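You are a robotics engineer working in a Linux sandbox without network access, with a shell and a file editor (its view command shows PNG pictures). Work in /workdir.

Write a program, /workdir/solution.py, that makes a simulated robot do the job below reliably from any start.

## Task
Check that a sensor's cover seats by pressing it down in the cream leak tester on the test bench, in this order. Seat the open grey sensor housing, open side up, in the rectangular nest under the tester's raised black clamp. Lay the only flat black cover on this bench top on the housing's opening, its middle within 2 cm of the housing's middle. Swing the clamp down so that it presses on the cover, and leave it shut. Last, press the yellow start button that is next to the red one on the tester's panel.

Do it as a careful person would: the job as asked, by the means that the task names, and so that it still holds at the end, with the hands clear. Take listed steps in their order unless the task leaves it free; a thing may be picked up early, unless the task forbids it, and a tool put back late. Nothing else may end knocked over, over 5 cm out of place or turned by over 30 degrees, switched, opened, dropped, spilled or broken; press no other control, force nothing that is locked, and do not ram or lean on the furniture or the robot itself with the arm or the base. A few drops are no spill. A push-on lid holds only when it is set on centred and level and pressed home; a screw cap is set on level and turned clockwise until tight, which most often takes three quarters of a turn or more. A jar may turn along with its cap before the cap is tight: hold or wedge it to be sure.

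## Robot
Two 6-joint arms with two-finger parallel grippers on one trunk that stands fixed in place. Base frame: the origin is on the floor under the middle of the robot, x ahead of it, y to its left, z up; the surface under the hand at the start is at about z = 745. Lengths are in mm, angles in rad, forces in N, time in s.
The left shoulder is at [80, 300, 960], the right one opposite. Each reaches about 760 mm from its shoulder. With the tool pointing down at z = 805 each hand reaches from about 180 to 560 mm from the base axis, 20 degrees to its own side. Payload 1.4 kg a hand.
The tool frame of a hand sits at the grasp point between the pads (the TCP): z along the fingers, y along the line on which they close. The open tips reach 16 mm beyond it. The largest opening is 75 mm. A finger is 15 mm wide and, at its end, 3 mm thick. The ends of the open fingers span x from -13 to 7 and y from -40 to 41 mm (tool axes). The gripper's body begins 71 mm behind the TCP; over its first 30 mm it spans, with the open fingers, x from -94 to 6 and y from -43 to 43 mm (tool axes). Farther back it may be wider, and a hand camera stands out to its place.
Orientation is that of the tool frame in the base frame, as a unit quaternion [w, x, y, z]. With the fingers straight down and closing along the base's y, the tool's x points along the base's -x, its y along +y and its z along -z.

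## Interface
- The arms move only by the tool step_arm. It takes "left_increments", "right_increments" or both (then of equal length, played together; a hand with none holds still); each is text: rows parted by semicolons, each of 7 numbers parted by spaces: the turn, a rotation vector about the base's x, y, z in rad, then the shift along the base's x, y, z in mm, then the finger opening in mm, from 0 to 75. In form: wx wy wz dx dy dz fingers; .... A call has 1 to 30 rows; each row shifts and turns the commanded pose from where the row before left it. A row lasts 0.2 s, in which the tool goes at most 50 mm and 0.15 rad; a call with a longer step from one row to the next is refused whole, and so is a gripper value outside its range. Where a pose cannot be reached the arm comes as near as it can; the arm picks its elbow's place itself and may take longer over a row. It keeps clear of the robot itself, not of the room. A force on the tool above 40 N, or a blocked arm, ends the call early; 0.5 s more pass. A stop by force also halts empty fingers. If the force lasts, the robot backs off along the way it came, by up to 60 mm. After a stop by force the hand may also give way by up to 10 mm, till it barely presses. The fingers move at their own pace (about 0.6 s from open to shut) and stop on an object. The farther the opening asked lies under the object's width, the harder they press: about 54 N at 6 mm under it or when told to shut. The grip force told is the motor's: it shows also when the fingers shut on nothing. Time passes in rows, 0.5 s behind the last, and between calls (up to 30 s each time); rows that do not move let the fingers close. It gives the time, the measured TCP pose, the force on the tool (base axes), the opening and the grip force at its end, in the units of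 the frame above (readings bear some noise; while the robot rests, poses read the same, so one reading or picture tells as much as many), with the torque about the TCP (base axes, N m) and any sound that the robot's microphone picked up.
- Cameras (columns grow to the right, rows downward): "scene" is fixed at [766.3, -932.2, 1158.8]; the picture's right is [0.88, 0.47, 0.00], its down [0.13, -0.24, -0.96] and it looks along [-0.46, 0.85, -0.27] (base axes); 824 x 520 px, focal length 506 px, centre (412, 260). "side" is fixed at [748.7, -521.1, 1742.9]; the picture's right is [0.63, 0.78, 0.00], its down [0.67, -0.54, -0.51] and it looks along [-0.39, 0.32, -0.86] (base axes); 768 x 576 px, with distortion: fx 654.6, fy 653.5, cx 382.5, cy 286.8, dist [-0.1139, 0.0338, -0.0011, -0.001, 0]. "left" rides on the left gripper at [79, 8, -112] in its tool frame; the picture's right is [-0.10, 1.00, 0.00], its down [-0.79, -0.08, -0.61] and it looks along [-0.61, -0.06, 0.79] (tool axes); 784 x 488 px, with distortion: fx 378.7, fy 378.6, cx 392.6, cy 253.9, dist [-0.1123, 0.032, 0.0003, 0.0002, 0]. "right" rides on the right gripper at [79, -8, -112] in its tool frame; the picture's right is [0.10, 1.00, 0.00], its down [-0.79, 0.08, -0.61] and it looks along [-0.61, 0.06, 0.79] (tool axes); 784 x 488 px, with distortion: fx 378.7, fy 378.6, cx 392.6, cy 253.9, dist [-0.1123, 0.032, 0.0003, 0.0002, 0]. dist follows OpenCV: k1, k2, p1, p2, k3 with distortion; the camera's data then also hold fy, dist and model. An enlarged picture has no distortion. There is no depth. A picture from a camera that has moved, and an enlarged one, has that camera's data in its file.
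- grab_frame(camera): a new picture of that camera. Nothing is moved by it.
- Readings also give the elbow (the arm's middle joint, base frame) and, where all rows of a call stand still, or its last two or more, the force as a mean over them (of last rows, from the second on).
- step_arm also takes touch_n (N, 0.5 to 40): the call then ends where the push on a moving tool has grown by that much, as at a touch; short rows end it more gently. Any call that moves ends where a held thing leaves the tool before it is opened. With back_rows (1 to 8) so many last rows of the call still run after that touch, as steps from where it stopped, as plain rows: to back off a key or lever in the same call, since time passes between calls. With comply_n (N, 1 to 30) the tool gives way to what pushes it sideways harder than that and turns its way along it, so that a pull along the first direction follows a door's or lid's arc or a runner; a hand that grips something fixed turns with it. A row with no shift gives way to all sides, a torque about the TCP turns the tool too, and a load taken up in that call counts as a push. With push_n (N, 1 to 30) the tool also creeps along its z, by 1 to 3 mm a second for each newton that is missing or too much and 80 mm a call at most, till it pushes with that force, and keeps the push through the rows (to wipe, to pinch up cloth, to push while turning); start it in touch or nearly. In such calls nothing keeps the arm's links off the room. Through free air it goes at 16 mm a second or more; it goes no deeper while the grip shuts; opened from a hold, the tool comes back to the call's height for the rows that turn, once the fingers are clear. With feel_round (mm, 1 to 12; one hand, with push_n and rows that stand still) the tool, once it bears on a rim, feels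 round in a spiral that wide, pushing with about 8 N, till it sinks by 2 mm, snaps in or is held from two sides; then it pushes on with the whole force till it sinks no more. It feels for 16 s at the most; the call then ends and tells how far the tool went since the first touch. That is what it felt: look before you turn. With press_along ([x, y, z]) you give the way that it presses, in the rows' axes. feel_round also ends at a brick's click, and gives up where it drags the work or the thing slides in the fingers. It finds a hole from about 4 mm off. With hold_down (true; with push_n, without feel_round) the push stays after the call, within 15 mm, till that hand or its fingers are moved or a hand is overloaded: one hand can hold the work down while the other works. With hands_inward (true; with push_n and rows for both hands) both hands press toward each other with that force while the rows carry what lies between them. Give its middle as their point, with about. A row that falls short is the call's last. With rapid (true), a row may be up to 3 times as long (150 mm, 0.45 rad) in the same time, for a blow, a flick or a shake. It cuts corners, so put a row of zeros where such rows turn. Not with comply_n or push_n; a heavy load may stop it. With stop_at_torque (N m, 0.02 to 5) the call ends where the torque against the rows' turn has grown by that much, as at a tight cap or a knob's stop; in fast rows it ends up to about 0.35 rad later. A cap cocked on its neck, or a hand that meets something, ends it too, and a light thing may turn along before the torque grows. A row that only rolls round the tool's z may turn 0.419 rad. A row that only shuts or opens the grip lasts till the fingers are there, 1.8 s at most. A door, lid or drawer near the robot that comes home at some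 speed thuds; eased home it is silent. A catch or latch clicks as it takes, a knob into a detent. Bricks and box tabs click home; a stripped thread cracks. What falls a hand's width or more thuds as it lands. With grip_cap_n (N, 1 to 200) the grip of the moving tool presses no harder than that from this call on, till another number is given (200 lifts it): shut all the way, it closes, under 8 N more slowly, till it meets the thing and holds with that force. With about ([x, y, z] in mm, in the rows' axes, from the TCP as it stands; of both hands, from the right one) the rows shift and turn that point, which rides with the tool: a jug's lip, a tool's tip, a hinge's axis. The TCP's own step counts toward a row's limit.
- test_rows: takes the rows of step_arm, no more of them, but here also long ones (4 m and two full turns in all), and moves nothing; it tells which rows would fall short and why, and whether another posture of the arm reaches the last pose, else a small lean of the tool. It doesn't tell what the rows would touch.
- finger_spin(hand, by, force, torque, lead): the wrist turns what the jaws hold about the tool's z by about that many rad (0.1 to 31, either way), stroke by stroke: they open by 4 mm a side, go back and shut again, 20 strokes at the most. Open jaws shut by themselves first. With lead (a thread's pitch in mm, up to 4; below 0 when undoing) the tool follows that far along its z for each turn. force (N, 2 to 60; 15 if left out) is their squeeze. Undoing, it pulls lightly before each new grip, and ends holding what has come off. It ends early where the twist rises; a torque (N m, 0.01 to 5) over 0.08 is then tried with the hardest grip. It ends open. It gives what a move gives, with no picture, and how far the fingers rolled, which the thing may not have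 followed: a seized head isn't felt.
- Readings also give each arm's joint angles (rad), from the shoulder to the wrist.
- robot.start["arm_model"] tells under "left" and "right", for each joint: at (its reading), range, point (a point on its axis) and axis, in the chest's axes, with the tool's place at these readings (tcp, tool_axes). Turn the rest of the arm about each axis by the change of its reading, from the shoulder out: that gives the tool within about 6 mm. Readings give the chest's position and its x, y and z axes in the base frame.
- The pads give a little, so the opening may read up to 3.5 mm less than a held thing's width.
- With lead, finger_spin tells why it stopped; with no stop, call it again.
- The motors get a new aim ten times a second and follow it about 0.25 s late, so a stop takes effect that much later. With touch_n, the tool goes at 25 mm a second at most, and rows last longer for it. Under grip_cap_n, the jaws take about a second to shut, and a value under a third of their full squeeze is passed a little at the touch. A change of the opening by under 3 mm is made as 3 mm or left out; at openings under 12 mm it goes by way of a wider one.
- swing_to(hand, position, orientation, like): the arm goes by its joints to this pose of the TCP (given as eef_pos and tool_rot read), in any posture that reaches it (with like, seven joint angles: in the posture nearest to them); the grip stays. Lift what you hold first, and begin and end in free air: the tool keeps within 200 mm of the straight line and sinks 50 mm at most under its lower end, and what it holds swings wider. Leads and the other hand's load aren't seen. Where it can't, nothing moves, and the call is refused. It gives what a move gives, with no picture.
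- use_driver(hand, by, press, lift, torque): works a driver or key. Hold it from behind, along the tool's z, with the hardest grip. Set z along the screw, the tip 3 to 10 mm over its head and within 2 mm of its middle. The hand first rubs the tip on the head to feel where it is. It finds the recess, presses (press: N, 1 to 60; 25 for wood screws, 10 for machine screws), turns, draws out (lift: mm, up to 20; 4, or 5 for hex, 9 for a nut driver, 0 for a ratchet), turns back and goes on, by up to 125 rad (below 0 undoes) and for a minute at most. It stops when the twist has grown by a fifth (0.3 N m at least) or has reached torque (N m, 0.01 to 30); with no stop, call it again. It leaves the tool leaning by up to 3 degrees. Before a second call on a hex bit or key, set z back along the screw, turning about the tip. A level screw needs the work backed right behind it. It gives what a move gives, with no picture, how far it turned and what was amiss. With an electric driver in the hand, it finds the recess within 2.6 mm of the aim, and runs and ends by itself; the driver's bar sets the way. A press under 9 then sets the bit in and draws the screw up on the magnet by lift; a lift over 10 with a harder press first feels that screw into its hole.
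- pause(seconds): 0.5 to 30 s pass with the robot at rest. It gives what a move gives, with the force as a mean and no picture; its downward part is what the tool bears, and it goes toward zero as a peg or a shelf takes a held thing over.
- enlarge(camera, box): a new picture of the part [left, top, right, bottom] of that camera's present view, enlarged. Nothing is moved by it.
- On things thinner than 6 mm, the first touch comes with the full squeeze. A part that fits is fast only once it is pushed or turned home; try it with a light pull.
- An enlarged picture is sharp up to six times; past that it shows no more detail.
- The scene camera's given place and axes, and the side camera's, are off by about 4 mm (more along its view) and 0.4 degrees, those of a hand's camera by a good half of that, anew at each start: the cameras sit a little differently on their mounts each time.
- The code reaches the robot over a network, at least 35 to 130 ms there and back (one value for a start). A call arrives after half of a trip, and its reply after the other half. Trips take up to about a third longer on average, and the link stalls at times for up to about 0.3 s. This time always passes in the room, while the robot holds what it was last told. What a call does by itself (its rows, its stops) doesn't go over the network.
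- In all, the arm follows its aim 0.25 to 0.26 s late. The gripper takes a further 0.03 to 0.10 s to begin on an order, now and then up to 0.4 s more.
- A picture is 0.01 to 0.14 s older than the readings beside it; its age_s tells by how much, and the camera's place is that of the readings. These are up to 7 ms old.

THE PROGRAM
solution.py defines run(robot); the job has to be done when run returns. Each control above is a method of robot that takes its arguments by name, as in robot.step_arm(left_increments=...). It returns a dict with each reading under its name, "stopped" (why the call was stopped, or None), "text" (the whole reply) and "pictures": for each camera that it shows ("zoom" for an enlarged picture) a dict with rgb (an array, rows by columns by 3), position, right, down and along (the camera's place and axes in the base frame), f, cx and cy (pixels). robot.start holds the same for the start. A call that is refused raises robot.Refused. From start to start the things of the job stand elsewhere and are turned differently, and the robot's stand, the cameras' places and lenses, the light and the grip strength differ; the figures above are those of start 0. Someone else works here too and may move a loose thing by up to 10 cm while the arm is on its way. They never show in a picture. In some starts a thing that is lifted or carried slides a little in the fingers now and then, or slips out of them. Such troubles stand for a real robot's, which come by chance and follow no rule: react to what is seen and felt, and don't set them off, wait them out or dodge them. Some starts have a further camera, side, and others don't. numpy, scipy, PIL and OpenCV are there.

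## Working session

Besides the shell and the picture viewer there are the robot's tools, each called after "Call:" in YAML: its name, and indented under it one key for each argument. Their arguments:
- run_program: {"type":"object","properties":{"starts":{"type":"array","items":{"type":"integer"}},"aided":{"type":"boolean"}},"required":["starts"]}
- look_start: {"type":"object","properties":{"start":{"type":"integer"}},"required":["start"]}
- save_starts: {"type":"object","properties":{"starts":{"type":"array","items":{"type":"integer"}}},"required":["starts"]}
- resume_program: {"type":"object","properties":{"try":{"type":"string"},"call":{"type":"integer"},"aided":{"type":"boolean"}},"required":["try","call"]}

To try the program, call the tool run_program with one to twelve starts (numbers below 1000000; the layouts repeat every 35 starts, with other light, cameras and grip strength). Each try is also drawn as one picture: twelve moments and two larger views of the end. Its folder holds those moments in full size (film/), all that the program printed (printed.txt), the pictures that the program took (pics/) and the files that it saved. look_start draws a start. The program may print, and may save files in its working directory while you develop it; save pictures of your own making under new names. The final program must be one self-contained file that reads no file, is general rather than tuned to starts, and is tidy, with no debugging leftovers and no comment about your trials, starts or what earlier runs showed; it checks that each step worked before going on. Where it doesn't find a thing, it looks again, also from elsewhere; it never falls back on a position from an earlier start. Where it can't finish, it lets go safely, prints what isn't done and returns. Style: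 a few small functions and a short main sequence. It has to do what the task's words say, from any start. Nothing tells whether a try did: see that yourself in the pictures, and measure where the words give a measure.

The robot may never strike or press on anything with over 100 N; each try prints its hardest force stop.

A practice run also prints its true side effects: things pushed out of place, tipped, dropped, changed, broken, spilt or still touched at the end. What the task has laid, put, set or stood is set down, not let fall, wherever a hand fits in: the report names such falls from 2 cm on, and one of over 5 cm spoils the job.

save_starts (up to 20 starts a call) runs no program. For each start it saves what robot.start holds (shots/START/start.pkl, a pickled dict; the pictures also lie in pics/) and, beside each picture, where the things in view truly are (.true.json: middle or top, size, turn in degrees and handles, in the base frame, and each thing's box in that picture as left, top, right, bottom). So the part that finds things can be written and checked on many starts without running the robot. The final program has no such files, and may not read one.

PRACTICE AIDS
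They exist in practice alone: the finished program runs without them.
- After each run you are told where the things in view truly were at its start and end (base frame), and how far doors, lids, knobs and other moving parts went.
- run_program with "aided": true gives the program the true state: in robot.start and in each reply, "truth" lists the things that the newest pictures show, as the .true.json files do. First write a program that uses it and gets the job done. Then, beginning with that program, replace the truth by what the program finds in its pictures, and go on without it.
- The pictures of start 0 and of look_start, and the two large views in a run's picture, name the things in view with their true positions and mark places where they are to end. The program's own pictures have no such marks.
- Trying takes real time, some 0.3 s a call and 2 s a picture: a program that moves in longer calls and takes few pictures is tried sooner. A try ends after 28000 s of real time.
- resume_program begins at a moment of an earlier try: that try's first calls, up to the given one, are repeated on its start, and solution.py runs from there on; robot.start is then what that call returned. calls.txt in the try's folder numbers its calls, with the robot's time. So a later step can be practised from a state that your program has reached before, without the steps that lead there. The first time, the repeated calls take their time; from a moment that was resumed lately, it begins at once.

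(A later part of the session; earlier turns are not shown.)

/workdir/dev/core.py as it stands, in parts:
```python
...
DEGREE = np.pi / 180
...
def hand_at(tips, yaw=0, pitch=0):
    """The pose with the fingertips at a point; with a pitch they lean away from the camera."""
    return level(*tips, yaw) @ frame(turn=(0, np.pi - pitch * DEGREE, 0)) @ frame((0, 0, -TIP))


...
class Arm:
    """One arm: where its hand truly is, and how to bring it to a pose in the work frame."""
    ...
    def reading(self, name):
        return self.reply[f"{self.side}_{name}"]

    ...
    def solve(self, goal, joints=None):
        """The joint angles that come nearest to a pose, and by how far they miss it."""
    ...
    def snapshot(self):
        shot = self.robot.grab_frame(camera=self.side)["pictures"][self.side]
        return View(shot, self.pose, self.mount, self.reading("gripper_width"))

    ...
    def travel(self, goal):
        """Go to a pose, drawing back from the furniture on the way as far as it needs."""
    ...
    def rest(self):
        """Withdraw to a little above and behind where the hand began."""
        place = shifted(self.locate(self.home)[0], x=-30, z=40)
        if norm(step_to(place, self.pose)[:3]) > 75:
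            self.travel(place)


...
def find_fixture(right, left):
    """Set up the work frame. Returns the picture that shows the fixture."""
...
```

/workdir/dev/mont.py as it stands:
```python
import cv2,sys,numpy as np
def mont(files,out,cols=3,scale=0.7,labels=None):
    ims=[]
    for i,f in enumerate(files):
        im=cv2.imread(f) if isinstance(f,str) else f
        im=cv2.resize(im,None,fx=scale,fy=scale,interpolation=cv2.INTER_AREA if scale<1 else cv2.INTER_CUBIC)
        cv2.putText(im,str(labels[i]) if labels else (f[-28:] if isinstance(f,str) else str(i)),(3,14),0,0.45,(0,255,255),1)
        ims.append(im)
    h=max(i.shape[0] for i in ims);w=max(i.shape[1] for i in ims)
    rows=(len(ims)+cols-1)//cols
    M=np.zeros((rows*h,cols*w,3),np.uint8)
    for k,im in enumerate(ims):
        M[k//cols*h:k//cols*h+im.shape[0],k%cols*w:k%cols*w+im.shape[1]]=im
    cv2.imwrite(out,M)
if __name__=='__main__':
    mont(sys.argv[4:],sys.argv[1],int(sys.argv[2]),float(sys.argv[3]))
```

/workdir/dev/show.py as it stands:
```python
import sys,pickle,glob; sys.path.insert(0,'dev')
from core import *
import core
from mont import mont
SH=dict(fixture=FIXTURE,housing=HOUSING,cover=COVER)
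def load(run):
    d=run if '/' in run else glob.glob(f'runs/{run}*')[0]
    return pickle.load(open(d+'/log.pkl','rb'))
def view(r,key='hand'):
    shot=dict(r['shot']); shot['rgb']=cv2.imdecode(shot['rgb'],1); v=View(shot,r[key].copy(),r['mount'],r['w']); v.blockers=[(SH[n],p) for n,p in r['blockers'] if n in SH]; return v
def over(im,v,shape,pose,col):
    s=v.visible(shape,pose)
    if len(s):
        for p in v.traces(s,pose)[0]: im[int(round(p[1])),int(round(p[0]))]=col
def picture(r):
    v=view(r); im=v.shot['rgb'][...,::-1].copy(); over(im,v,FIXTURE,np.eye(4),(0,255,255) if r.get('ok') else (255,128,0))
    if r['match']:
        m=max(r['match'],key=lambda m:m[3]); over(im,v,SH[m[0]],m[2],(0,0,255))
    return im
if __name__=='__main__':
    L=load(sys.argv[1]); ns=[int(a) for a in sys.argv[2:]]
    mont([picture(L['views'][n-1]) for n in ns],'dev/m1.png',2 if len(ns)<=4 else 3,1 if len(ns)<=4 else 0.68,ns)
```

View /workdir/dev/m1.png

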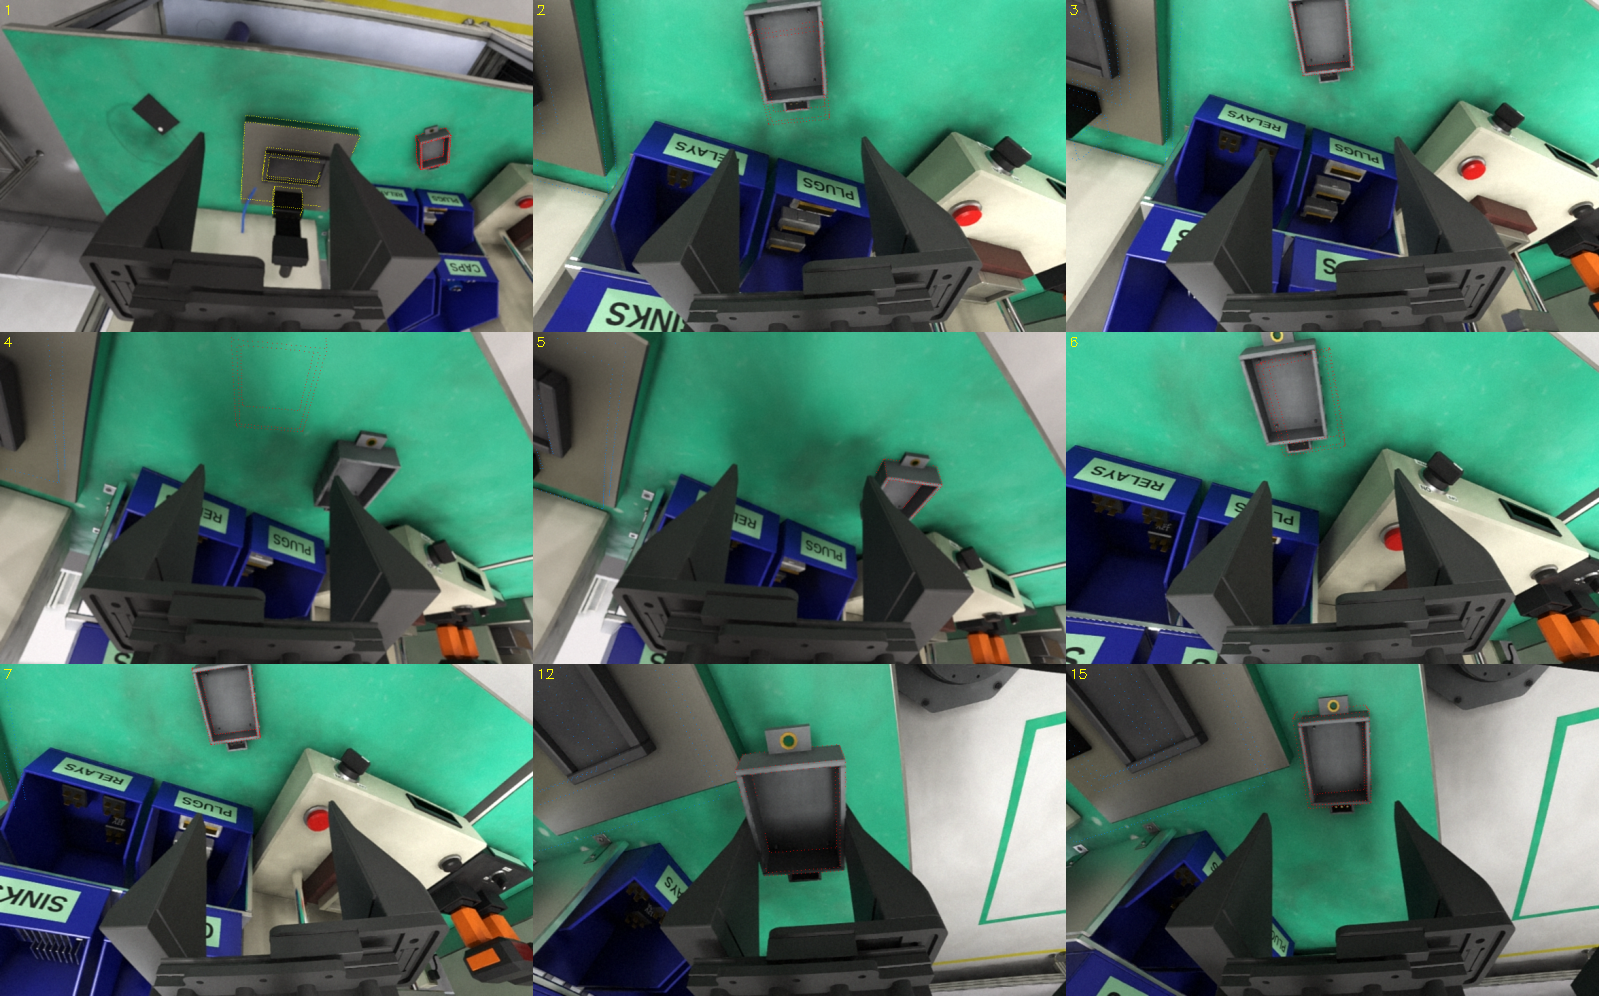

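```bash
cd /workdir && python3 dev/show.py 011_start12 16 17 18 21 22 26 28 30 33 && python3 - <<'E'
import sys; sys.path.insert(0,'dev')
from show import *
L=load('011_start12')
def tr(t):
    return [(x['name'],x.get('middle') or x.get('top'),x.get('turn')) for x in (t or []) if any(k in x['name'] for k in ('hous','cover','nest'))]
for v in L['views']:
    print(v['n'],v['side'],tr(v['truth']) if v['n'] in(1,2,3,4,5,6,15,16,28) else '', np.round(np.degrees(v['joints']),1))
print(np.degrees(np.array(L['start']['arm_model']['right']['range'])).round(0))
E
```

```text
1 right [('sensor housing', None, None), ('leak tester nest', [540.0, -100.0, 775.0], None), ('cover', None, None)] [31.1  1.8 90.6 77.6 95.8 30.6]
2 left [('sensor housing', None, None), ('leak tester nest', [540.0, -100.0, 775.0], None), ('cover', None, None)] [13.9 48.7 63.5 65.4 91.9 42.8]
3 left [('sensor housing', None, None), ('leak tester nest', [540.0, -100.0, 775.0], None), ('cover', None, None)] [14.  48.6 49.1 80.6 92.  42.8]
4 right [('sensor housing', None, None), ('leak tester nest', [540.0, -100.0, 775.0], None), ('cover', None, None)] [48.7 73.5 17.6 61.2 96.3 16.7]
5 right [('sensor housing', None, None), ('leak tester nest', [540.0, -100.0, 775.0], None), ('cover', None, None)] [48.8 72.1 22.8 62.5 96.3 16.7]
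6 left [('sensor housing', None, None), ('leak tester nest', [540.0, -100.0, 775.0], None), ('cover', None, None)] [ 3.  40.8 78.2 59.3 93.  32.8]
7 left  [ 2.9 38.4 66.4 73.8 93.  32.8]
8 left  [ 5.7 43.1 75.7 63.  87.6 36.8]
9 left  [ 5.8 49.5 78.9 54.8 86.9 36.2]
10 left  [ 5.2 53.4 77.  53.3 87.7 35.9]
11 left  [ 5.1 52.3 76.8 55.2 87.6 36. ]
12 left  [ 33.   41.9  84.1  54.1  89.9 111.7]
13 left  [ 33.1  45.9  86.9  47.1  89.9 111.9]
14 left  [ 33.1  47.4  87.   45.4  90.  111.6]
15 left [('sensor housing', None, None), ('leak tester nest', [540.0, -100.0, 775.0], None), ('cover', None, None)] [ 33.1  40.5  80.7  58.8  90.1 111.6]
16 right [('sensor housing', None, None), ('leak tester nest', [540.0, -100.0, 775.0], None), ('cover', None, None)] [30.6  6.6 79.  79.6 95.4 30.6]
17 right  [ 45.5  61.4  38.6  73.5  91.  -31.9]
18 right  [ 47.   59.5  58.3  56.   91.  -31.8]
19 right  [ 46.4  59.2  60.   53.9  89.5 -31.4]
20 right  [ 45.9  60.2  59.3  55.1  89.  -31.7]
21 right  [ 22.   41.4  82.7  53.4  88.  112.1]
22 right  [ 18.7  61.7  46.6  67.6  87.  108.6]
23 right  [ 18.7  61.7  46.2  70.2  87.4 107.9]
24 right  [ 18.6  62.   45.6  70.4  87.2 108. ]
25 right  [ 18.7  62.   45.4  70.4  87.2 108. ]
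26 right  [ 18.6  60.7  48.   68.5  87.  108. ]
27 right  [ 19.3  58.7  52.7  65.7  87.5 109.6]
28 right [('sensor housing', None, None), ('leak tester nest', [540.0, -100.0, 775.0], None), ('cover', None, None)] [31.4  0.7 89.2 76.4 96.8 30.4]
29 right  [ 30.1  47.3  55.7  64.8  86.5 -63.7]
30 right  [ 30.   54.5  26.9  75.1  86.5 -63.9]
31 right  [ 26.2  55.8  44.   79.8  78.8 -68.9]
32 right  [ 24.3  57.9  49.1  65.9  77.1 -70.7]
33 right  [ 25.9  47.7  52.3  70.9  77.9 -70.3]
34 right  [ 27.2  50.7  52.7  65.1  80.7 -67.9]
35 right  [ 26.6  63.   39.8  68.6  80.  -68.6]
36 right  [ 28.2  50.9  42.   71.1  81.5 -68. ]
[[-148.  173.]
 [ -88.  118.]
 [   0.    0.]
 [   2.  175.]
 [ -88.   88.]
 [   2.  178.]
 [-118.  118.]]
```

View /workdir/dev/m1.png

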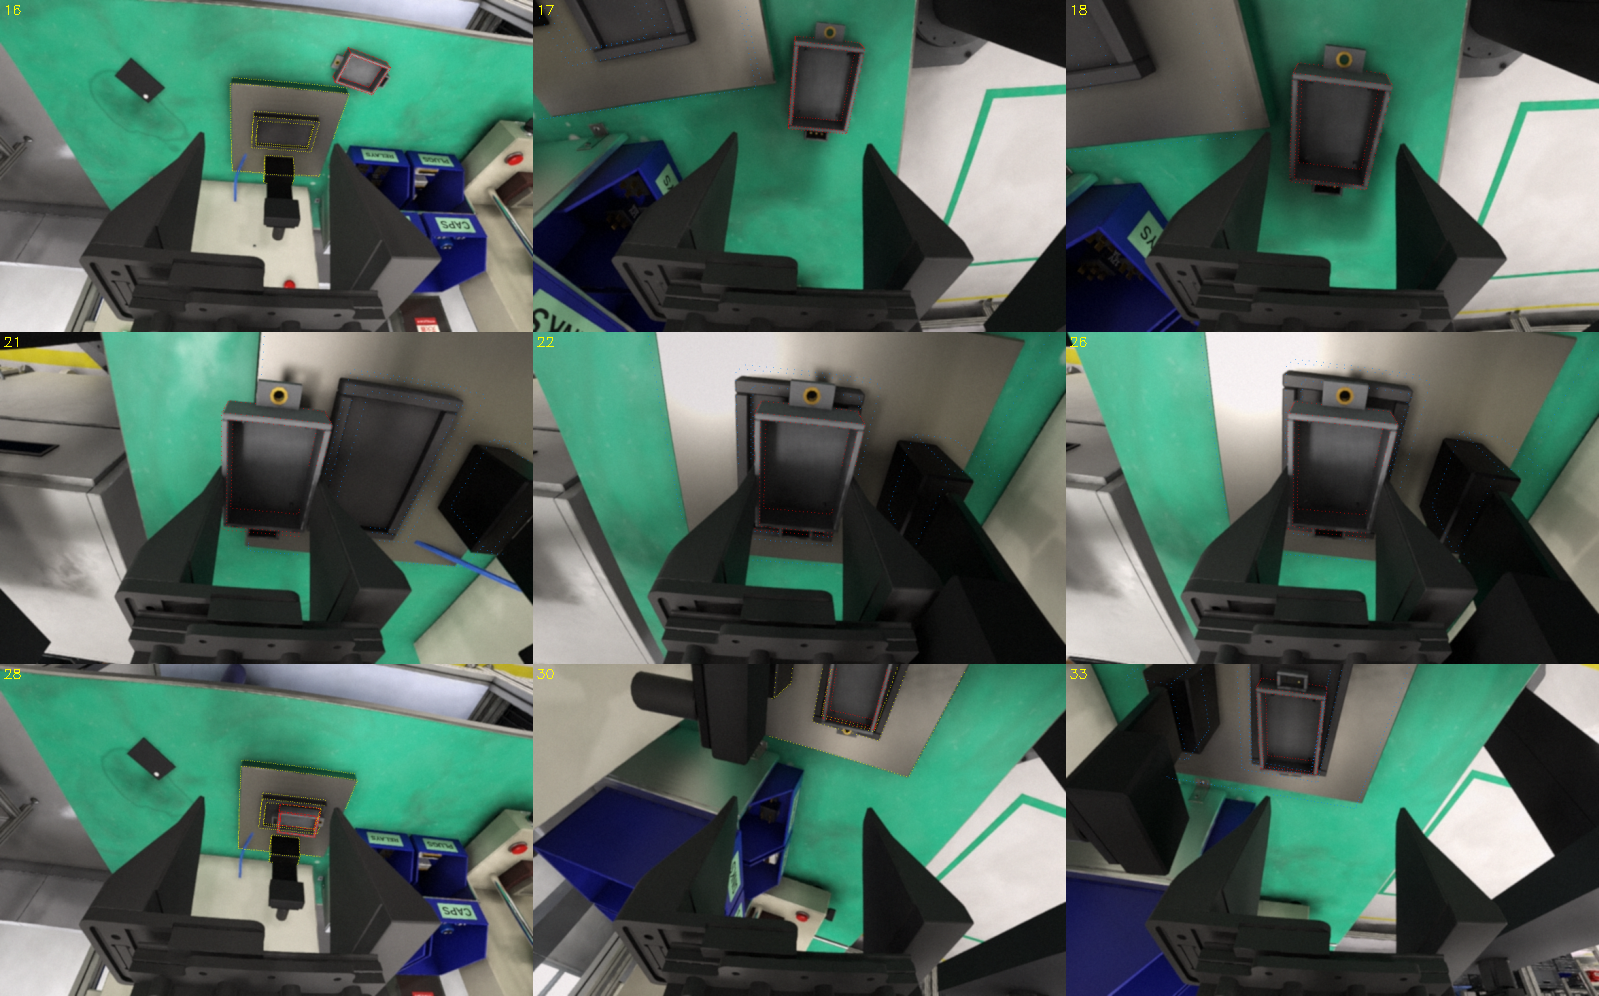

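```bash
cd /workdir && python3 - <<'E'
import sys; sys.path.insert(0,'dev')
from show import *
L=load('011_start12')
for i,(n,k,r) in enumerate(L['calls']):
    if n=='step_arm' and ('short' in r['text'] or 'reach' in r['text'] or r.get('stopped')):
        print(i+1, r['clock'], [l for l in r['text'].split('\n') if not l.startswith(('left_','right_','chest','clock'))][:3])
E
ls runs; ls dev; cat dev/lag2.py | head -30
```

```text
17 31.9 ["right hand out of reach, approached as far as the arm can: row 1 (row 1: the arm can't take that pose from this posture; short by 11.0 mm and 0.035 rad)", "right joints allow a turn about the tool's z of: [0.175, 0.0]"]
105 151.4 ["right joints allow a turn about the tool's z of: [0.0, -0.698]", 'stops so far: 1, the hardest at 40 N', 'stopped in row 4 (right hand): the force on the tool passed its limit at 40 N (the readings are from after the stop); the commanded pose is now the measured one']
002_start1
004_start4
005_start5
005_start8
006_start0
006_start8
007_start13
008_start4
008_start5
008_start8
009_start4
010_start8
011_start12
011_start4
006_start0.png
006_start8.png
ba.py
build.sh
core.py
debug.py
dims.py
edge0.py
explib.py
fits.pkl
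geo.py
jfit.py
kin.py
lag.py
lag2.py
m1.png
m2.png
m3.png
mont.py
panel.py
show.py
summ.py
t1.py
tplan.py
import sys; sys.path.insert(0,'dev')
from show import *
np.set_printoptions(precision=2,suppress=True,linewidth=170,sign=' ',floatmode='fixed')
def series(run,side='right'):
    L=load(run); st=dict(L['start']); st['pictures']={side:dict(position=[0,0,0],right=[1,0,0],down=[0,1,0],along=[0,0,1])}
    a=Arm(type('R',(),dict(start=st)),side); a.stand=np.eye(4); core.LIMIT_MARGIN=np.zeros(6); cmd=a.command; out=[]
    for name,k,r in L['calls']:
        if name!='step_arm': continue
        a.reply=r; rows=k.get(side+'_increments')
        if not rows: continue
        Q=[]
        for row in rows.split(';'):
            v=np.array(row.split(),float); cmd=nudged(cmd,np.r_[v[3:6],v[:3]])
        qc=a.solve(cmd,a.joints)[0]; out.append((r['clock'],qc/DEGREE,a.joints/DEGREE,len(rows.split(';')),np.array(r[side+'_ft_force'])))
    return out
if __name__=='__main__':
    o=series(sys.argv[1])
    for p,c in zip(o,o[1:]):
        if float(sys.argv[2])<c[0]<float(sys.argv[3]): print('%5.1f'%c[0],c[3],'dcmd',(c[1]-p[1])[:5],'dq',(c[2]-p[2])[:5],'lag',(c[1]-c[2])[:5])
```

```bash
cd /workdir && cat dev/jfit.py | head -70; python3 - <<'E'
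import sys; sys.path.insert(0,'dev')
from show import *
L=load('011_start12')
print(L['calls'][16][2]['text'])
print(L['start']['arm_model']['right'])
for i in range(12,20):
    n,k,r=L['calls'][i]
    print(i+1,n,r.get('clock'),np.degrees(r.get('right_joint angles',[0])).round(1), r.get('right_eef_pos'))
E
```

```text
from edge0 import *
from kin import *
from scipy.optimize import least_squares
import warnings; warnings.simplefilter('ignore')
np.set_printoptions(precision=1,suppress=True,linewidth=170)
segs,boxes=fixture(DIM)
def fitview(c,N):
    F=feats(c['rgb']); mask=handmask(c,c['w']); R,t=Rc(c),c['position']-N; piv=c['tcp']-N
    P,T,I=samples(segs,8); ok=visible(c,R,t,P,boxes,mask)
    R1,t1=coarse(c,F,R,t,P[ok],T[ok],piv); R1,t1,info=track(c,F,R1,t1,segs,boxes,mask,piv,(8,5,3,3,2,2,2))
    return R1,t1+N,(info['good']&(abs(info['e'])<1)).mean()
def blobs(c):
    f=c['rgb'].astype(float); r,g,b=f[...,0],f[...,1],f[...,2]; out={}
    for name,m in (('red',(r>1.9*g)&(r>70)),('yel',(b<0.45*g)&(r>g)&(g>0.55*r)&(r>70))):
        n,lab,stt,cen=cv2.connectedComponentsWithStats(m.astype(np.uint8)); out[name]=[(cen[i],stt[i,4]) for i in range(1,n) if stt[i,4]>60 and .75<stt[i,2]/stt[i,3]<1.33 and stt[i,4]>.7*stt[i,2]*stt[i,3]]
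    return out
PAN={'yel':[(181,-35,250),(181,-240,250)],'red':[(181,30,250),(181,30,430),(181,-245,430)]}
for run,s in (('006_start8',8),('006_start0',0),('004_start4',4),('007_start13',13)):
    import json
    N=np.array([t for t in json.load(open(f'shots/{s}/pics/000_scene.true.json'))['things'] if 'nest' in t['name']][0]['top'])-[0,0,30]
    st=pickle.load(open(f'shots/{s}/start.pkl','rb')); k=Kin(st['arm_model']['right'])
    L=[l for l in pickle.load(open(f'runs/{run}/log.pkl','rb')) if l.get('cam')=='right']
    V=[]
    for l in L:
        c=view(l); v=dict(c=c,tag=l['tag'],q=q6(c['q']))
        if c['along'][2]<-0.4:
            R,t,q=fitview(c,N)
            if q>.7: v['pose']=R,t
        pts=[]
        for name,bl in blobs(c).items():
            for cen,a in bl:
                for P in PAN[name]:
                    d=(np.array(P)+N-c['position'])@Rc(c)
                    if d[2]>50 and np.linalg.norm(pj(c,d)-cen)<40: pts.append((np.array(P)+N,cen))
        v['pts']=pts; V.append(v)
    def cam(x,v):
        c=v['c']; p0,R0=k.fk(v['q']); p1,R1=k.fk(v['q']+np.radians(x[:6])); Q=R1@R0.T
        p=c['tcp']+p1-p0; R=Q@c['Rt']
        return R@Rot.from_rotvec(np.radians(x[6:9])).as_matrix()@c['tool'][0], p+R@(c['tool'][1]+x[9:12]),p
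    def res(x,show=False):
        r=list(x/np.array([3]*6+[.25]*3+[1.5]*3))
        for v in V:
            R,t,p=cam(x,v)
            if 'pose' in v:
                Q=v['pose'][0]@R.T; rv=np.degrees(Rot.from_matrix(Q).as_rotvec()); dp=v['pose'][1]+Q@(p-t)-p; r+=list(rv/.4)+list(dp/1.5)
                if show and (np.abs(rv).max()>.6 or np.abs(dp).max()>2.5): print('  ',v['tag'],rv,dp)
            for P,cen in v['pts']:
                e=pj(v['c'],(P-t)@R)-cen; r+=list(e/4)
                if show: print('  ',v['tag'],'pt',P-N,e,'tcp shift',p-v['c']['tcp'])
        return np.array(r)
    o=least_squares(res,np.zeros(12),loss='soft_l1'); print(run,o.x,'rms',o.fun.std().round(2),sum('pose' in v for v in V)); res(o.x,True)
clock: 31.9
left_eef_pos: [363.8, 300.1, 930.2]
left_tool_rot: [-0.008, 0.004, 1.0, 0.004]
left_ft_force: [3.3, -0.8, 1.3]
left_moment: [0.0, 0.03, 0.07]
left_gripper_width: 75.0
left_grasp_force: 0.1
left_joint angles: [0.005, 0.318, 0.0, 1.656, 1.182, 1.58, -0.003]
left_elbow: [163.1, 299.0, 1211.1]
right_eef_pos: [442.8, 128.3, 842.2]
right_tool_rot: [0.194, -0.26, 0.944, 0.061]
right_ft_force: [-19.0, -20.7, -5.0]
right_moment: [0.08, -0.06, 0.0]
right_gripper_width: 75.0
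right_grasp_force: 0.1
right_joint angles: [0.852, 1.258, 0.0, 0.398, 1.091, 1.681, 0.291]
right_elbow: [238.9, -96.1, 1041.1]
right hand out of reach, approached as far as the arm can: row 1 (row 1: the arm can't take that pose from this posture; short by 11.0 mm and 0.035 rad)
right joints allow a turn about the tool's z of: [0.175, 0.0]
chest position: [-0.1, -0.0, 960.0]
chest axes: [[1.0, 0.0, 0.0], [0.0, 1.0, 0.0], [0.0, 0.0, 1.0]]
{'at': [0.00541, 0.4667, 0.0, 1.63031, 1.03777, 1.5769, -0.00524], 'range': [[-2.58309, 3.01942], [-1.53589, 2.05949], [0.0, 0.0], [0.03491, 3.05433], [-1.53589, 1.53589], [0.03491, 3.10669], [-2.05949, 2.05949]], 'point': [[60.0, -300.0, -40.9], [80.0, -299.9, 0.0], [80.0, -299.9, 0.0], [198.8, -299.2, 235.8], [440.8, -297.9, 164.6], [480.8, -297.7, 90.9], [441.5, -298.1, 55.3]], 'axis': [[0.0, 0.0, 1.0], [-0.0054, 1.0, 0.0], [0.0, 0.0, 0.0], [-0.0054, 1.0, 0.0], [-0.0054, 1.0, 0.0], [-1.0, -0.0054, -0.0068], [0.0068, -0.0061, -1.0]], 'slides': [False, False, False, False, False, False, False], 'tcp': [398.4, -299.4, -76.0], 'tool_axes': [[-0.9999, -0.0106, -0.0067], [-0.0106, 0.9999, -0.0062], [0.0068, -0.0061, -1.0]]}
13 grab_frame None [0.] None
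14 step_arm 27.8 [48.8 73.6  0.  12.9 63.7 96.3 16.4] [457.6, 145.2, 879.5]
15 step_arm 29.3 [48.8 69.4  0.  19.4 58.5 96.3 16.5] [463.0, 152.1, 893.1]
16 step_arm 31.1 [48.8 72.1  0.  20.5 62.5 96.2 16.7] [447.8, 133.9, 853.8]
17 step_arm 31.9 [48.8 72.1  0.  22.8 62.5 96.3 16.7] [442.8, 128.3, 842.2]
18 step_arm 33.0 [48.8 72.1  0.  22.8 62.5 96.3 16.7] [442.8, 128.3, 842.2]
19 grab_frame None [0.] None
20 step_arm 39.0 [ 1.5 16.   0.  94.6 65.3 89.6  1.4] [375.9, -289.7, 940.6]
```

```bash
cd /workdir && cat > dev/collect.py <<'E'


def run(robot):
    arms = right, left = Arm(robot, "right"), Arm(robot, "left")
    find_fixture(right, left)
    R = [((-230, -60, 270), 0, 12), ((-200, 0, 170), 0, 12), ((-140, 0, 110), 0, 0), ((-100, 0, 90), -90, 0),
         ((-50, 0, 85), -90, 0), ((-100, 0, 90), -90, 0), ((-130, 80, 90), -45, 0), ((-150, -120, 100), 40, 0), ((-90, 0, 90), 90, 0),
         ((-50, 0, 85), 90, 0), ((-90, -140, 90), 90, 0), ((-130, -60, 100), 20, 10), ((-100, 0, 150), 0, 30), ((-60, 0, 200), 0, 45),
         ((-140, 0, 200), 0, 45), ((-250, -100, 170), 20, 20), ((-250, 60, 170), -20, 20), ((-230, -60, 270), 0, 12)]
    for tips, yaw, pitch in R:
        goal = hand_at(tips, yaw, pitch)
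        if right.solve(goal)[1] > 1 or right.solve(goal)[0][2] < 28 * DEGREE:
            continue
        right.travel(goal)
        right.snapshot()
    for i in range(2):
        p, q = right.reading("eef_pos"), right.reading("tool_rot")
        right.reply = robot.swing_to(hand="right", position=[p[0] + 30 * i, p[1], p[2]], orientation=q)
        print(p, right.reading("eef_pos"), q, right.reading("tool_rot"), right.reply["clock"], right.reply["text"][-300:])
    right.command = right.joints
    right.rest()
    for tips, yaw, pitch in [((-230, 260, 270), -30, 12), ((-200, 200, 170), -40, 12), ((-150, 200, 110), -60, 0), ((-150, 160, 110), -20, 0),
                             ((-150, 220, 110), -90, 0), ((-200, 120, 150), 0, 10), ((-230, 260, 270), -30, 12)]:
        goal = hand_at(tips, yaw, pitch)
        if left.solve(goal)[1] > 1 or left.solve(goal)[0][2] < 28 * DEGREE:
            continue
        left.travel(goal)
        left.snapshot()
E
cat dev/core.py dev/collect.py dev/debug.py > solution.py && python3 -c "import solution"
```

```text
(no output)
```

Call:
run_program:
  starts: [12,1,2,3]

```text
start 12: the program ran to its end; ended at 74 s after 57 calls; force stops 0; side effects: none; picture: runs/012_start12/film.png
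truly, at the start (base frame, mm): sensor housing middle [467.0, 150.0, 756.0], turned 29.0 degrees; leak tester nest top [540.0, -100.0, 775.0], turned -90.0 degrees; cover middle [469.0, -362.0, 746.0], turned -138.0 degrees; leak tester clamp middle [613.0, -100.0, 900.0], turned to 85.0 degrees (shut 0.0, open 85.0); leak tester start button middle [723.0, -135.0, 995.0], slid to -0.0 (shut 0.0, open 5.0); pin press power switch middle [458.0, 365.0, 787.0], turned to 0.0 degrees (shut 0.0, open 90.0); pin press right start button middle [515.0, 350.0, 822.0], slid to -0.0 (shut 0.0, open 5.0); capacitor middle [636.0, 262.0, 909.0], turned -89.0 degrees; capacitor middle [636.0, 218.0, 909.0], turned -88.0 degrees; connector pin row middle [617.0, 241.0, 774.0], slid to 0.0 (shut 0.0, open 6.0); pin press ram middle [594.0, 445.0, 989.0], slid to -0.0 (shut 0.0, open 68.0); connector middle [617.0, 241.0, 759.0], turned -88.0 degrees; pin press left start button middle [515.0, 570.0, 822.0], slid to -0.0 (shut 0.0, open 5.0); connector pin row middle [673.0, 240.0, 774.0], slid to 0.0 (shut 0.0, open 6.0); relay middle [623.0, 132.0, 765.0], turned -92.0 degrees; parts bin middle [672.0, 241.0, 795.0], turned -90.0 degrees
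truly, at the end (base frame, mm): sensor housing middle [467.0, 150.0, 756.0], turned 29.0 degrees; leak tester nest top [540.0, -100.0, 775.0], turned -90.0 degrees; cover middle [469.0, -362.0, 746.0], turned -138.0 degrees; leak tester clamp middle [613.0, -100.0, 900.0], turned to 85.0 degrees (shut 0.0, open 85.0); leak tester start button middle [723.0, -135.0, 995.0], slid to -0.0 (shut 0.0, open 5.0); leak tester power switch middle [718.0, -295.0, 990.0], turned to 90.0 degrees (shut 0.0, open 90.0); pin press right start button middle [515.0, 350.0, 822.0], slid to -0.0 (shut 0.0, open 5.0); capacitor middle [636.0, 218.0, 909.0], turned -88.0 degrees; pin press power switch middle [458.0, 365.0, 787.0], turned to 0.0 degrees (shut 0.0, open 90.0); heat sink middle [645.0, 109.0, 900.0], turned -88.0 degrees; capacitor middle [636.0, 262.0, 909.0], turned -89.0 degrees; capacitor middle [682.0, 262.0, 909.0], turned -88.0 degrees; pin press ram middle [594.0, 445.0, 989.0], slid to -0.0 (shut 0.0, open 68.0); connector pin row middle [617.0, 241.0, 774.0], slid to 0.0 (shut 0.0, open 6.0); relay middle [623.0, 132.0, 765.0], turned -92.0 degrees; heat sink middle [704.0, 108.0, 900.0], turned -90.0 degrees
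truly, parts that move: leak tester clamp turns from 0 (shut) to 85 (open) degrees: 85 at the start, 85 to 85 on the way, 85 at the end; leak tester start button slides from 0 (shut) to 5 (open) mm: -0 at the start, -0 to -0 on the way, -0 at the end; pin press power switch turns from 0 (shut) to 90 (open) degrees: 0 at the start, 0 to 0 on the way, 0 at the end; pin press right start button slides from 0 (shut) to 5 (open) mm: -0 at the start, -0 to -0 on the way, -0 at the end; connector pin row slides from 0 (shut) to 6 (open) mm: 0 at the start, 0 to 0 on the way, 0 at the end; pin press ram slides from 0 (shut) to 68 (open) mm: -0 at the start, -0 to -0 on the way, -0 at the end; pin press left start button slides from 0 (shut) to 5 (open) mm: -0 at the start, -0 to -0 on the way, -0 at the end; leak tester power switch turns from 0 (shut) to 90 (open) degrees: 90 at the start, 90 to 90 on the way, 90 at the end
[308.7, -157.5, 1036.3] [308.7, -157.2, 1036.7] [0.141, -0.002, 0.99, 0.01] [0.142, -0.001, 0.99, 0.009] 55.9 0.2, 1.0, 0.3]
right_moment: [0.0, 0.02, 0.02]
right_gripper_width: 75.0
right_grasp_force: 0.0
right_joint angles: [0.518, -0.012, 0.0, 1.599, 1.299, 1.693, 0.501]
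right_elbow: [73.8, -291.9, 1224.2]
chest position: [-0.1, -0.0, 960.0]
chest axes: [[1.0, 0.0, 0.0], [0.0, 1.0, 0.0], [0.0, 0.0, 1.0]]
[308.7, -157.2, 1036.7] [337.7, -157.4, 1036.9] [0.142, -0.001, 0.99, 0.009] [0.143, -0.001, 0.99, 0.009] 56.7 , 1.5, -1.3]
right_moment: [-0.07, -0.07, -0.08]
right_gripper_width: 75.0
right_grasp_force: 0.0
right_joint angles: [0.473, 0.08, 0.0, 1.503, 1.293, 1.684, 0.456]
right_elbow: [95.9, -281.0, 1223.0]
chest position: [-0.1, -0.0, 960.0]
chest axes: [[1.0, 0.0, 0.0], [0.0, 1.0, 0.0], [0.0, 0.0, 1.0]]

start 1: the program ran to its end; ended at 70 s after 53 calls; force stops 0; side effects: none; picture: runs/012_start1/film.png
truly, at the start (base frame, mm): sensor housing middle [314.0, 88.0, 756.0], turned -85.0 degrees; leak tester nest top [490.0, -200.0, 775.0], turned -90.0 degrees; cover middle [448.0, -464.0, 746.0], turned -62.0 degrees; leak tester clamp middle [563.0, -200.0, 900.0], turned to 85.0 degrees (shut 0.0, open 85.0); leak tester start button middle [673.0, -235.0, 995.0], slid to -0.0 (shut 0.0, open 5.0); pin press power switch middle [408.0, 265.0, 787.0], turned to 0.0 degrees (shut 0.0, open 90.0); pin press right start button middle [465.0, 250.0, 822.0], slid to -0.0 (shut 0.0, open 5.0); pin press left start button middle [465.0, 470.0, 822.0], slid to -0.0 (shut 0.0, open 5.0); pin press ram middle [544.0, 345.0, 989.0], slid to -0.0 (shut 0.0, open 68.0); leak tester power switch middle [668.0, -395.0, 990.0], turned to 90.0 degrees (shut 0.0, open 90.0); capacitor middle [586.0, 162.0, 909.0], turned -89.0 degrees; connector pin row middle [558.0, 141.0, 774.0], slid to 0.0 (shut 0.0, open 6.0); connector middle [558.0, 141.0, 759.0], turned -88.0 degrees; capacitor middle [586.0, 118.0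, 909.0], turned -88.0 degrees; relay middle [564.0, -15.0, 765.0], turned -91.0 degrees; capacitor middle [632.0, 162.0, 909.0], turned -88.0 degrees
truly, at the end (base frame, mm): sensor housing middle [314.0, 88.0, 756.0], turned -85.0 degrees; leak tester nest top [490.0, -200.0, 775.0], turned -90.0 degrees; cover middle [448.0, -464.0, 746.0], turned -62.0 degrees; leak tester clamp middle [563.0, -200.0, 900.0], turned to 85.0 degrees (shut 0.0, open 85.0); leak tester start button middle [673.0, -235.0, 995.0], slid to -0.0 (shut 0.0, open 5.0); leak tester power switch middle [668.0, -395.0, 990.0], turned to 90.0 degrees (shut 0.0, open 90.0); pin press right start button middle [465.0, 250.0, 822.0], slid to -0.0 (shut 0.0, open 5.0); pin press power switch middle [408.0, 265.0, 787.0], turned to 0.0 degrees (shut 0.0, open 90.0); capacitor middle [586.0, 118.0, 909.0], turned -88.0 degrees; capacitor middle [586.0, 162.0, 909.0], turned -89.0 degrees; heat sink middle [595.0, 9.0, 900.0], turned -88.0 degrees; pin press ram middle [544.0, 345.0, 989.0], slid to -0.0 (shut 0.0, open 68.0); relay middle [564.0, -15.0, 765.0], turned -91.0 degrees; capacitor middle [632.0, 162.0, 909.0], turned -88.0 degrees; connector pin row middle [558.0, 141.0, 774.0], slid to 0.0 (shut 0.0, open 6.0); connector middle [558.0, 141.0, 759.0], turned -88.0 degrees
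truly, parts that move: leak tester clamp turns from 0 (shut) to 85 (open) degrees: 85 at the start, 85 to 85 on the way, 85 at the end; leak tester start button slides from 0 (shut) to 5 (open) mm: -0 at the start, -0 to -0 on the way, -0 at the end; pin press power switch turns from 0 (shut) to 90 (open) degrees: 0 at the start, 0 to 0 on the way, 0 at the end; pin press right start button slides from 0 (shut) to 5 (open) mm: -0 at the start, -0 to -0 on the way, -0 at the end; pin press left start button slides from 0 (shut) to 5 (open) mm: -0 at the start, -0 to -0 on the way, -0 at the end; pin press ram slides from 0 (shut) to 68 (open) mm: -0 at the start, -0 to -0 on the way, -0 at the end; leak tester power switch turns from 0 (shut) to 90 (open) degrees: 90 at the start, 90 to 90 on the way, 90 at the end; connector pin row slides from 0 (shut) to 6 (open) mm: 0 at the start, 0 to 0 on the way, 0 at the end
[252.9, -231.9, 1033.6] [252.8, -232.1, 1033.9] [0.144, 0.041, 0.989, 0.013] [0.144, 0.041, 0.989, 0.013] 51.1  0.5, -0.3]
right_moment: [-0.01, -0.01, -0.02]
right_gripper_width: 75.0
right_grasp_force: 0.0
right_joint angles: [0.321, -0.333, 0.0, 1.874, 1.321, 1.649, 0.393]
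right_elbow: [-3.1, -320.9, 1209.0]
chest position: [0.0, -0.0, 960.1]
chest axes: [[1.0, 0.0, 0.0], [0.0, 1.0, 0.0], [0.0, 0.0, 1.0]]
[252.8, -232.1, 1033.9] [279.9, -233.3, 1032.5] [0.144, 0.041, 0.989, 0.013] [0.142, 0.042, 0.989, 0.01] 52.0 5, 1.0, -2.9]
right_moment: [-0.07, 0.0, -0.06]
right_gripper_width: 75.0
right_grasp_force: 0.1
right_joint angles: [0.281, -0.236, 0.0, 1.812, 1.288, 1.642, 0.354]
right_elbow: [19.9, -312.0, 1216.9]
chest position: [0.0, -0.0, 960.1]
chest axes: [[1.0, 0.0, 0.0], [0.0, 1.0, 0.0], [0.0, 0.0, 1.0]]

start 2: the program ran to its end; ended at 80 s after 55 calls; force stops 0; side effects: none; picture: runs/012_start2/film.png
truly, at the start (base frame, mm): sensor housing middle [412.0, 115.0, 756.0], turned -95.0 degrees; leak tester nest top [490.0, -150.0, 775.0], turned -90.0 degrees; cover middle [357.0, -359.0, 746.0], turned -84.0 degrees; leak tester clamp middle [563.0, -150.0, 900.0], turned to 85.0 degrees (shut 0.0, open 85.0); leak tester start button middle [673.0, -185.0, 995.0], slid to -0.0 (shut 0.0, open 5.0); pin press power switch middle [408.0, 315.0, 787.0], turned to 0.0 degrees (shut 0.0, open 90.0); pin press right start button middle [465.0, 300.0, 822.0], slid to -0.0 (shut 0.0, open 5.0); connector pin row middle [536.0, 191.0, 774.0], slid to 0.0 (shut 0.0, open 6.0); pin press ram middle [544.0, 395.0, 989.0], slid to -0.0 (shut 0.0, open 68.0); pin press left start button middle [465.0, 520.0, 822.0], slid to -0.0 (shut 0.0, open 5.0); connector middle [536.0, 191.0, 759.0], turned -88.0 degrees; leak tester power switch middle [668.0, -345.0, 990.0], turned to 90.0 degrees (shut 0.0, open 90.0); capacitor middle [586.0, 212.0, 909.0], turned -89.0 degrees; capacitor middle [586.0, 168.0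, 909.0], turned -88.0 degrees; connector pin row middle [592.0, 190.0, 774.0], slid to 0.0 (shut 0.0, open 6.0); connector middle [592.0, 190.0, 759.0], turned -88.0 degrees
truly, at the end (base frame, mm): sensor housing middle [412.0, 115.0, 756.0], turned -95.0 degrees; leak tester nest top [490.0, -150.0, 775.0], turned -90.0 degrees; cover middle [357.0, -359.0, 746.0], turned -84.0 degrees; leak tester clamp middle [563.0, -150.0, 900.0], turned to 85.0 degrees (shut 0.0, open 85.0); leak tester start button middle [673.0, -185.0, 995.0], slid to -0.0 (shut 0.0, open 5.0); leak tester power switch middle [668.0, -345.0, 990.0], turned to 90.0 degrees (shut 0.0, open 90.0); pin press power switch middle [408.0, 315.0, 787.0], turned to 0.0 degrees (shut 0.0, open 90.0); pin press right start button middle [465.0, 300.0, 822.0], slid to -0.0 (shut 0.0, open 5.0); capacitor middle [586.0, 168.0, 909.0], turned -88.0 degrees; capacitor middle [586.0, 212.0, 909.0], turned -89.0 degrees; heat sink middle [595.0, 59.0, 900.0], turned -88.0 degrees; connector pin row middle [536.0, 191.0, 774.0], slid to 0.0 (shut 0.0, open 6.0); relay middle [542.0, 82.0, 765.0], turned -92.0 degrees; connector middle [536.0, 191.0, 759.0], turned -88.0 degrees; pin press ram middle [544.0, 395.0, 989.0], slid to -0.0 (shut 0.0, open 68.0); relay middle [542.0, 35.0, 765.0], turned -91.0 degrees
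truly, parts that move: leak tester clamp turns from 0 (shut) to 85 (open) degrees: 85 at the start, 85 to 85 on the way, 85 at the end; leak tester start button slides from 0 (shut) to 5 (open) mm: -0 at the start, -0 to -0 on the way, -0 at the end; pin press power switch turns from 0 (shut) to 90 (open) degrees: 0 at the start, 0 to 0 on the way, 0 at the end; pin press right start button slides from 0 (shut) to 5 (open) mm: -0 at the start, -0 to -0 on the way, -0 at the end; connector pin row slides from 0 (shut) to 6 (open) mm: 0 at the start, 0 to 0 on the way, 0 at the end; pin press ram slides from 0 (shut) to 68 (open) mm: -0 at the start, -0 to -0 on the way, -0 at the end; pin press left start button slides from 0 (shut) to 5 (open) mm: -0 at the start, -0 to -0 on the way, -0 at the end; leak tester power switch turns from 0 (shut) to 90 (open) degrees: 90 at the start, 90 to 90 on the way, 90 at the end
[256.5, -202.7, 1028.9] [256.5, -202.7, 1028.8] [0.111, -0.005, 0.994, 0.009] [0.111, -0.005, 0.994, 0.009] 53.6 0.2, 0.1, 0.3]
right_moment: [0.01, 0.0, -0.03]
right_gripper_width: 74.9
right_grasp_force: 0.1
right_joint angles: [0.436, -0.222, 0.0, 1.812, 1.34, 1.648, 0.419]
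right_elbow: [26.0, -316.0, 1217.9]
chest position: [-0.0, -0.1, 960.1]
chest axes: [[1.0, 0.0, 0.0], [0.0, 1.0, 0.0], [0.0, 0.0, 1.0]]
[256.5, -202.7, 1028.8] [283.5, -203.2, 1027.4] [0.111, -0.005, 0.994, 0.009] [0.11, -0.004, 0.994, 0.007] 54.5 , -0.9, -3.3]
right_moment: [-0.04, 0.0, -0.07]
right_gripper_width: 74.9
right_grasp_force: 0.1
right_joint angles: [0.391, -0.127, 0.0, 1.74, 1.321, 1.641, 0.374]
right_elbow: [46.8, -304.9, 1222.2]
chest position: [-0.0, -0.1, 960.1]
chest axes: [[1.0, 0.0, 0.0], [0.0, 1.0, 0.0], [0.0, 0.0, 1.0]]

start 3: the program ran to its end; ended at 77 s after 55 calls; force stops 0; side effects: none; picture: runs/012_start3/film.png
truly, at the start (base frame, mm): sensor housing middle [493.0, 17.0, 756.0], turned -151.0 degrees; leak tester nest top [540.0, -150.0, 775.0], turned -90.0 degrees; cover middle [504.0, -435.0, 746.0], turned -1.0 degrees; leak tester clamp middle [613.0, -150.0, 900.0], turned to 85.0 degrees (shut 0.0, open 85.0); leak tester start button middle [723.0, -185.0, 995.0], slid to -0.0 (shut 0.0, open 5.0); pin press power switch middle [458.0, 315.0, 787.0], turned to 0.0 degrees (shut 0.0, open 90.0); pin press right start button middle [515.0, 300.0, 822.0], slid to -0.0 (shut 0.0, open 5.0); pin press ram middle [594.0, 395.0, 989.0], slid to -0.0 (shut 0.0, open 68.0); capacitor middle [636.0, 212.0, 909.0], turned -89.0 degrees; pin press left start button middle [515.0, 520.0, 822.0], slid to -0.0 (shut 0.0, open 5.0); capacitor middle [636.0, 168.0, 909.0], turned -88.0 degrees; connector pin row middle [626.0, 191.0, 774.0], slid to 0.0 (shut 0.0, open 6.0); connector middle [626.0, 191.0, 759.0], turned -88.0 degrees; capacitor middle [682.0, 212.0, 909.0], turned -88.0 degrees; connector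 pin row middle [682.0, 190.0, 774.0], slid to 0.0 (shut 0.0, open 6.0); parts bin middle [681.0, 191.0, 795.0], turned -90.0 degrees
truly, at the end (base frame, mm): sensor housing middle [493.0, 17.0, 756.0], turned -151.0 degrees; leak tester nest top [540.0, -150.0, 775.0], turned -90.0 degrees; cover middle [504.0, -435.0, 746.0], turned -1.0 degrees; leak tester clamp middle [613.0, -150.0, 900.0], turned to 85.0 degrees (shut 0.0, open 85.0); leak tester start button middle [723.0, -185.0, 995.0], slid to -0.0 (shut 0.0, open 5.0); leak tester power switch middle [718.0, -345.0, 990.0], turned to 90.0 degrees (shut 0.0, open 90.0); pin press power switch middle [458.0, 315.0, 787.0], turned to 0.0 degrees (shut 0.0, open 90.0); pin press right start button middle [515.0, 300.0, 822.0], slid to -0.0 (shut 0.0, open 5.0); capacitor middle [636.0, 168.0, 909.0], turned -88.0 degrees; heat sink middle [645.0, 59.0, 900.0], turned -88.0 degrees; capacitor middle [636.0, 212.0, 909.0], turned -89.0 degrees; pin press ram middle [594.0, 395.0, 989.0], slid to -0.0 (shut 0.0, open 68.0); capacitor middle [682.0, 212.0, 909.0], turned -88.0 degrees; connector pin row middle [626.0, 191.0, 774.0], slid to 0.0 (shut 0.0, open 6.0); relay middle [632.0, 82.0, 765.0], turned -92.0 degrees; connector middle [626.0, 191.0, 759.0], turned -88.0 degrees
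truly, parts that move: leak tester clamp turns from 0 (shut) to 85 (open) degrees: 85 at the start, 85 to 85 on the way, 85 at the end; leak tester start button slides from 0 (shut) to 5 (open) mm: -0 at the start, -0 to -0 on the way, -0 at the end; pin press power switch turns from 0 (shut) to 90 (open) degrees: 0 at the start, 0 to 0 on the way, 0 at the end; pin press right start button slides from 0 (shut) to 5 (open) mm: -0 at the start, -0 to -0 on the way, -0 at the end; pin press ram slides from 0 (shut) to 68 (open) mm: -0 at the start, -0 to -0 on the way, -0 at the end; pin press left start button slides from 0 (shut) to 5 (open) mm: -0 at the start, -0 to -0 on the way, -0 at the end; connector pin row slides from 0 (shut) to 6 (open) mm: 0 at the start, 0 to 0 on the way, 0 at the end; leak tester power switch turns from 0 (shut) to 90 (open) degrees: 90 at the start, 90 to 90 on the way, 90 at the end
[289.7, -203.9, 1014.3] [289.7, -203.8, 1014.3] [0.102, 0.018, 0.995, -0.016] [0.102, 0.018, 0.994, -0.017] 51.6 0.1, -0.3, 0.7]
right_moment: [0.01, -0.02, 0.02]
right_gripper_width: 75.0
right_grasp_force: 0.0
right_joint angles: [0.4, -0.087, 0.0, 1.756, 1.299, 1.684, 0.426]
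right_elbow: [57.1, -301.0, 1223.2]
chest position: [0.0, -0.1, 959.9]
chest axes: [[1.0, 0.0, 0.0], [0.0, 1.0, 0.0], [0.0, 0.0, 1.0]]
[289.7, -203.8, 1014.3] [315.7, -205.3, 1013.5] [0.102, 0.018, 0.994, -0.017] [0.1, 0.019, 0.995, -0.02] 52.4 , -0.3, -2.7]
right_moment: [-0.03, 0.02, -0.07]
right_gripper_width: 75.0
right_grasp_force: 0.0
right_joint angles: [0.361, 0.009, 0.0, 1.667, 1.295, 1.682, 0.391]
right_elbow: [81.1, -291.8, 1224.0]
chest position: [0.0, -0.1, 959.9]
chest axes: [[1.0, 0.0, 0.0], [0.0, 1.0, 0.0], [0.0, 0.0, 1.0]]
```

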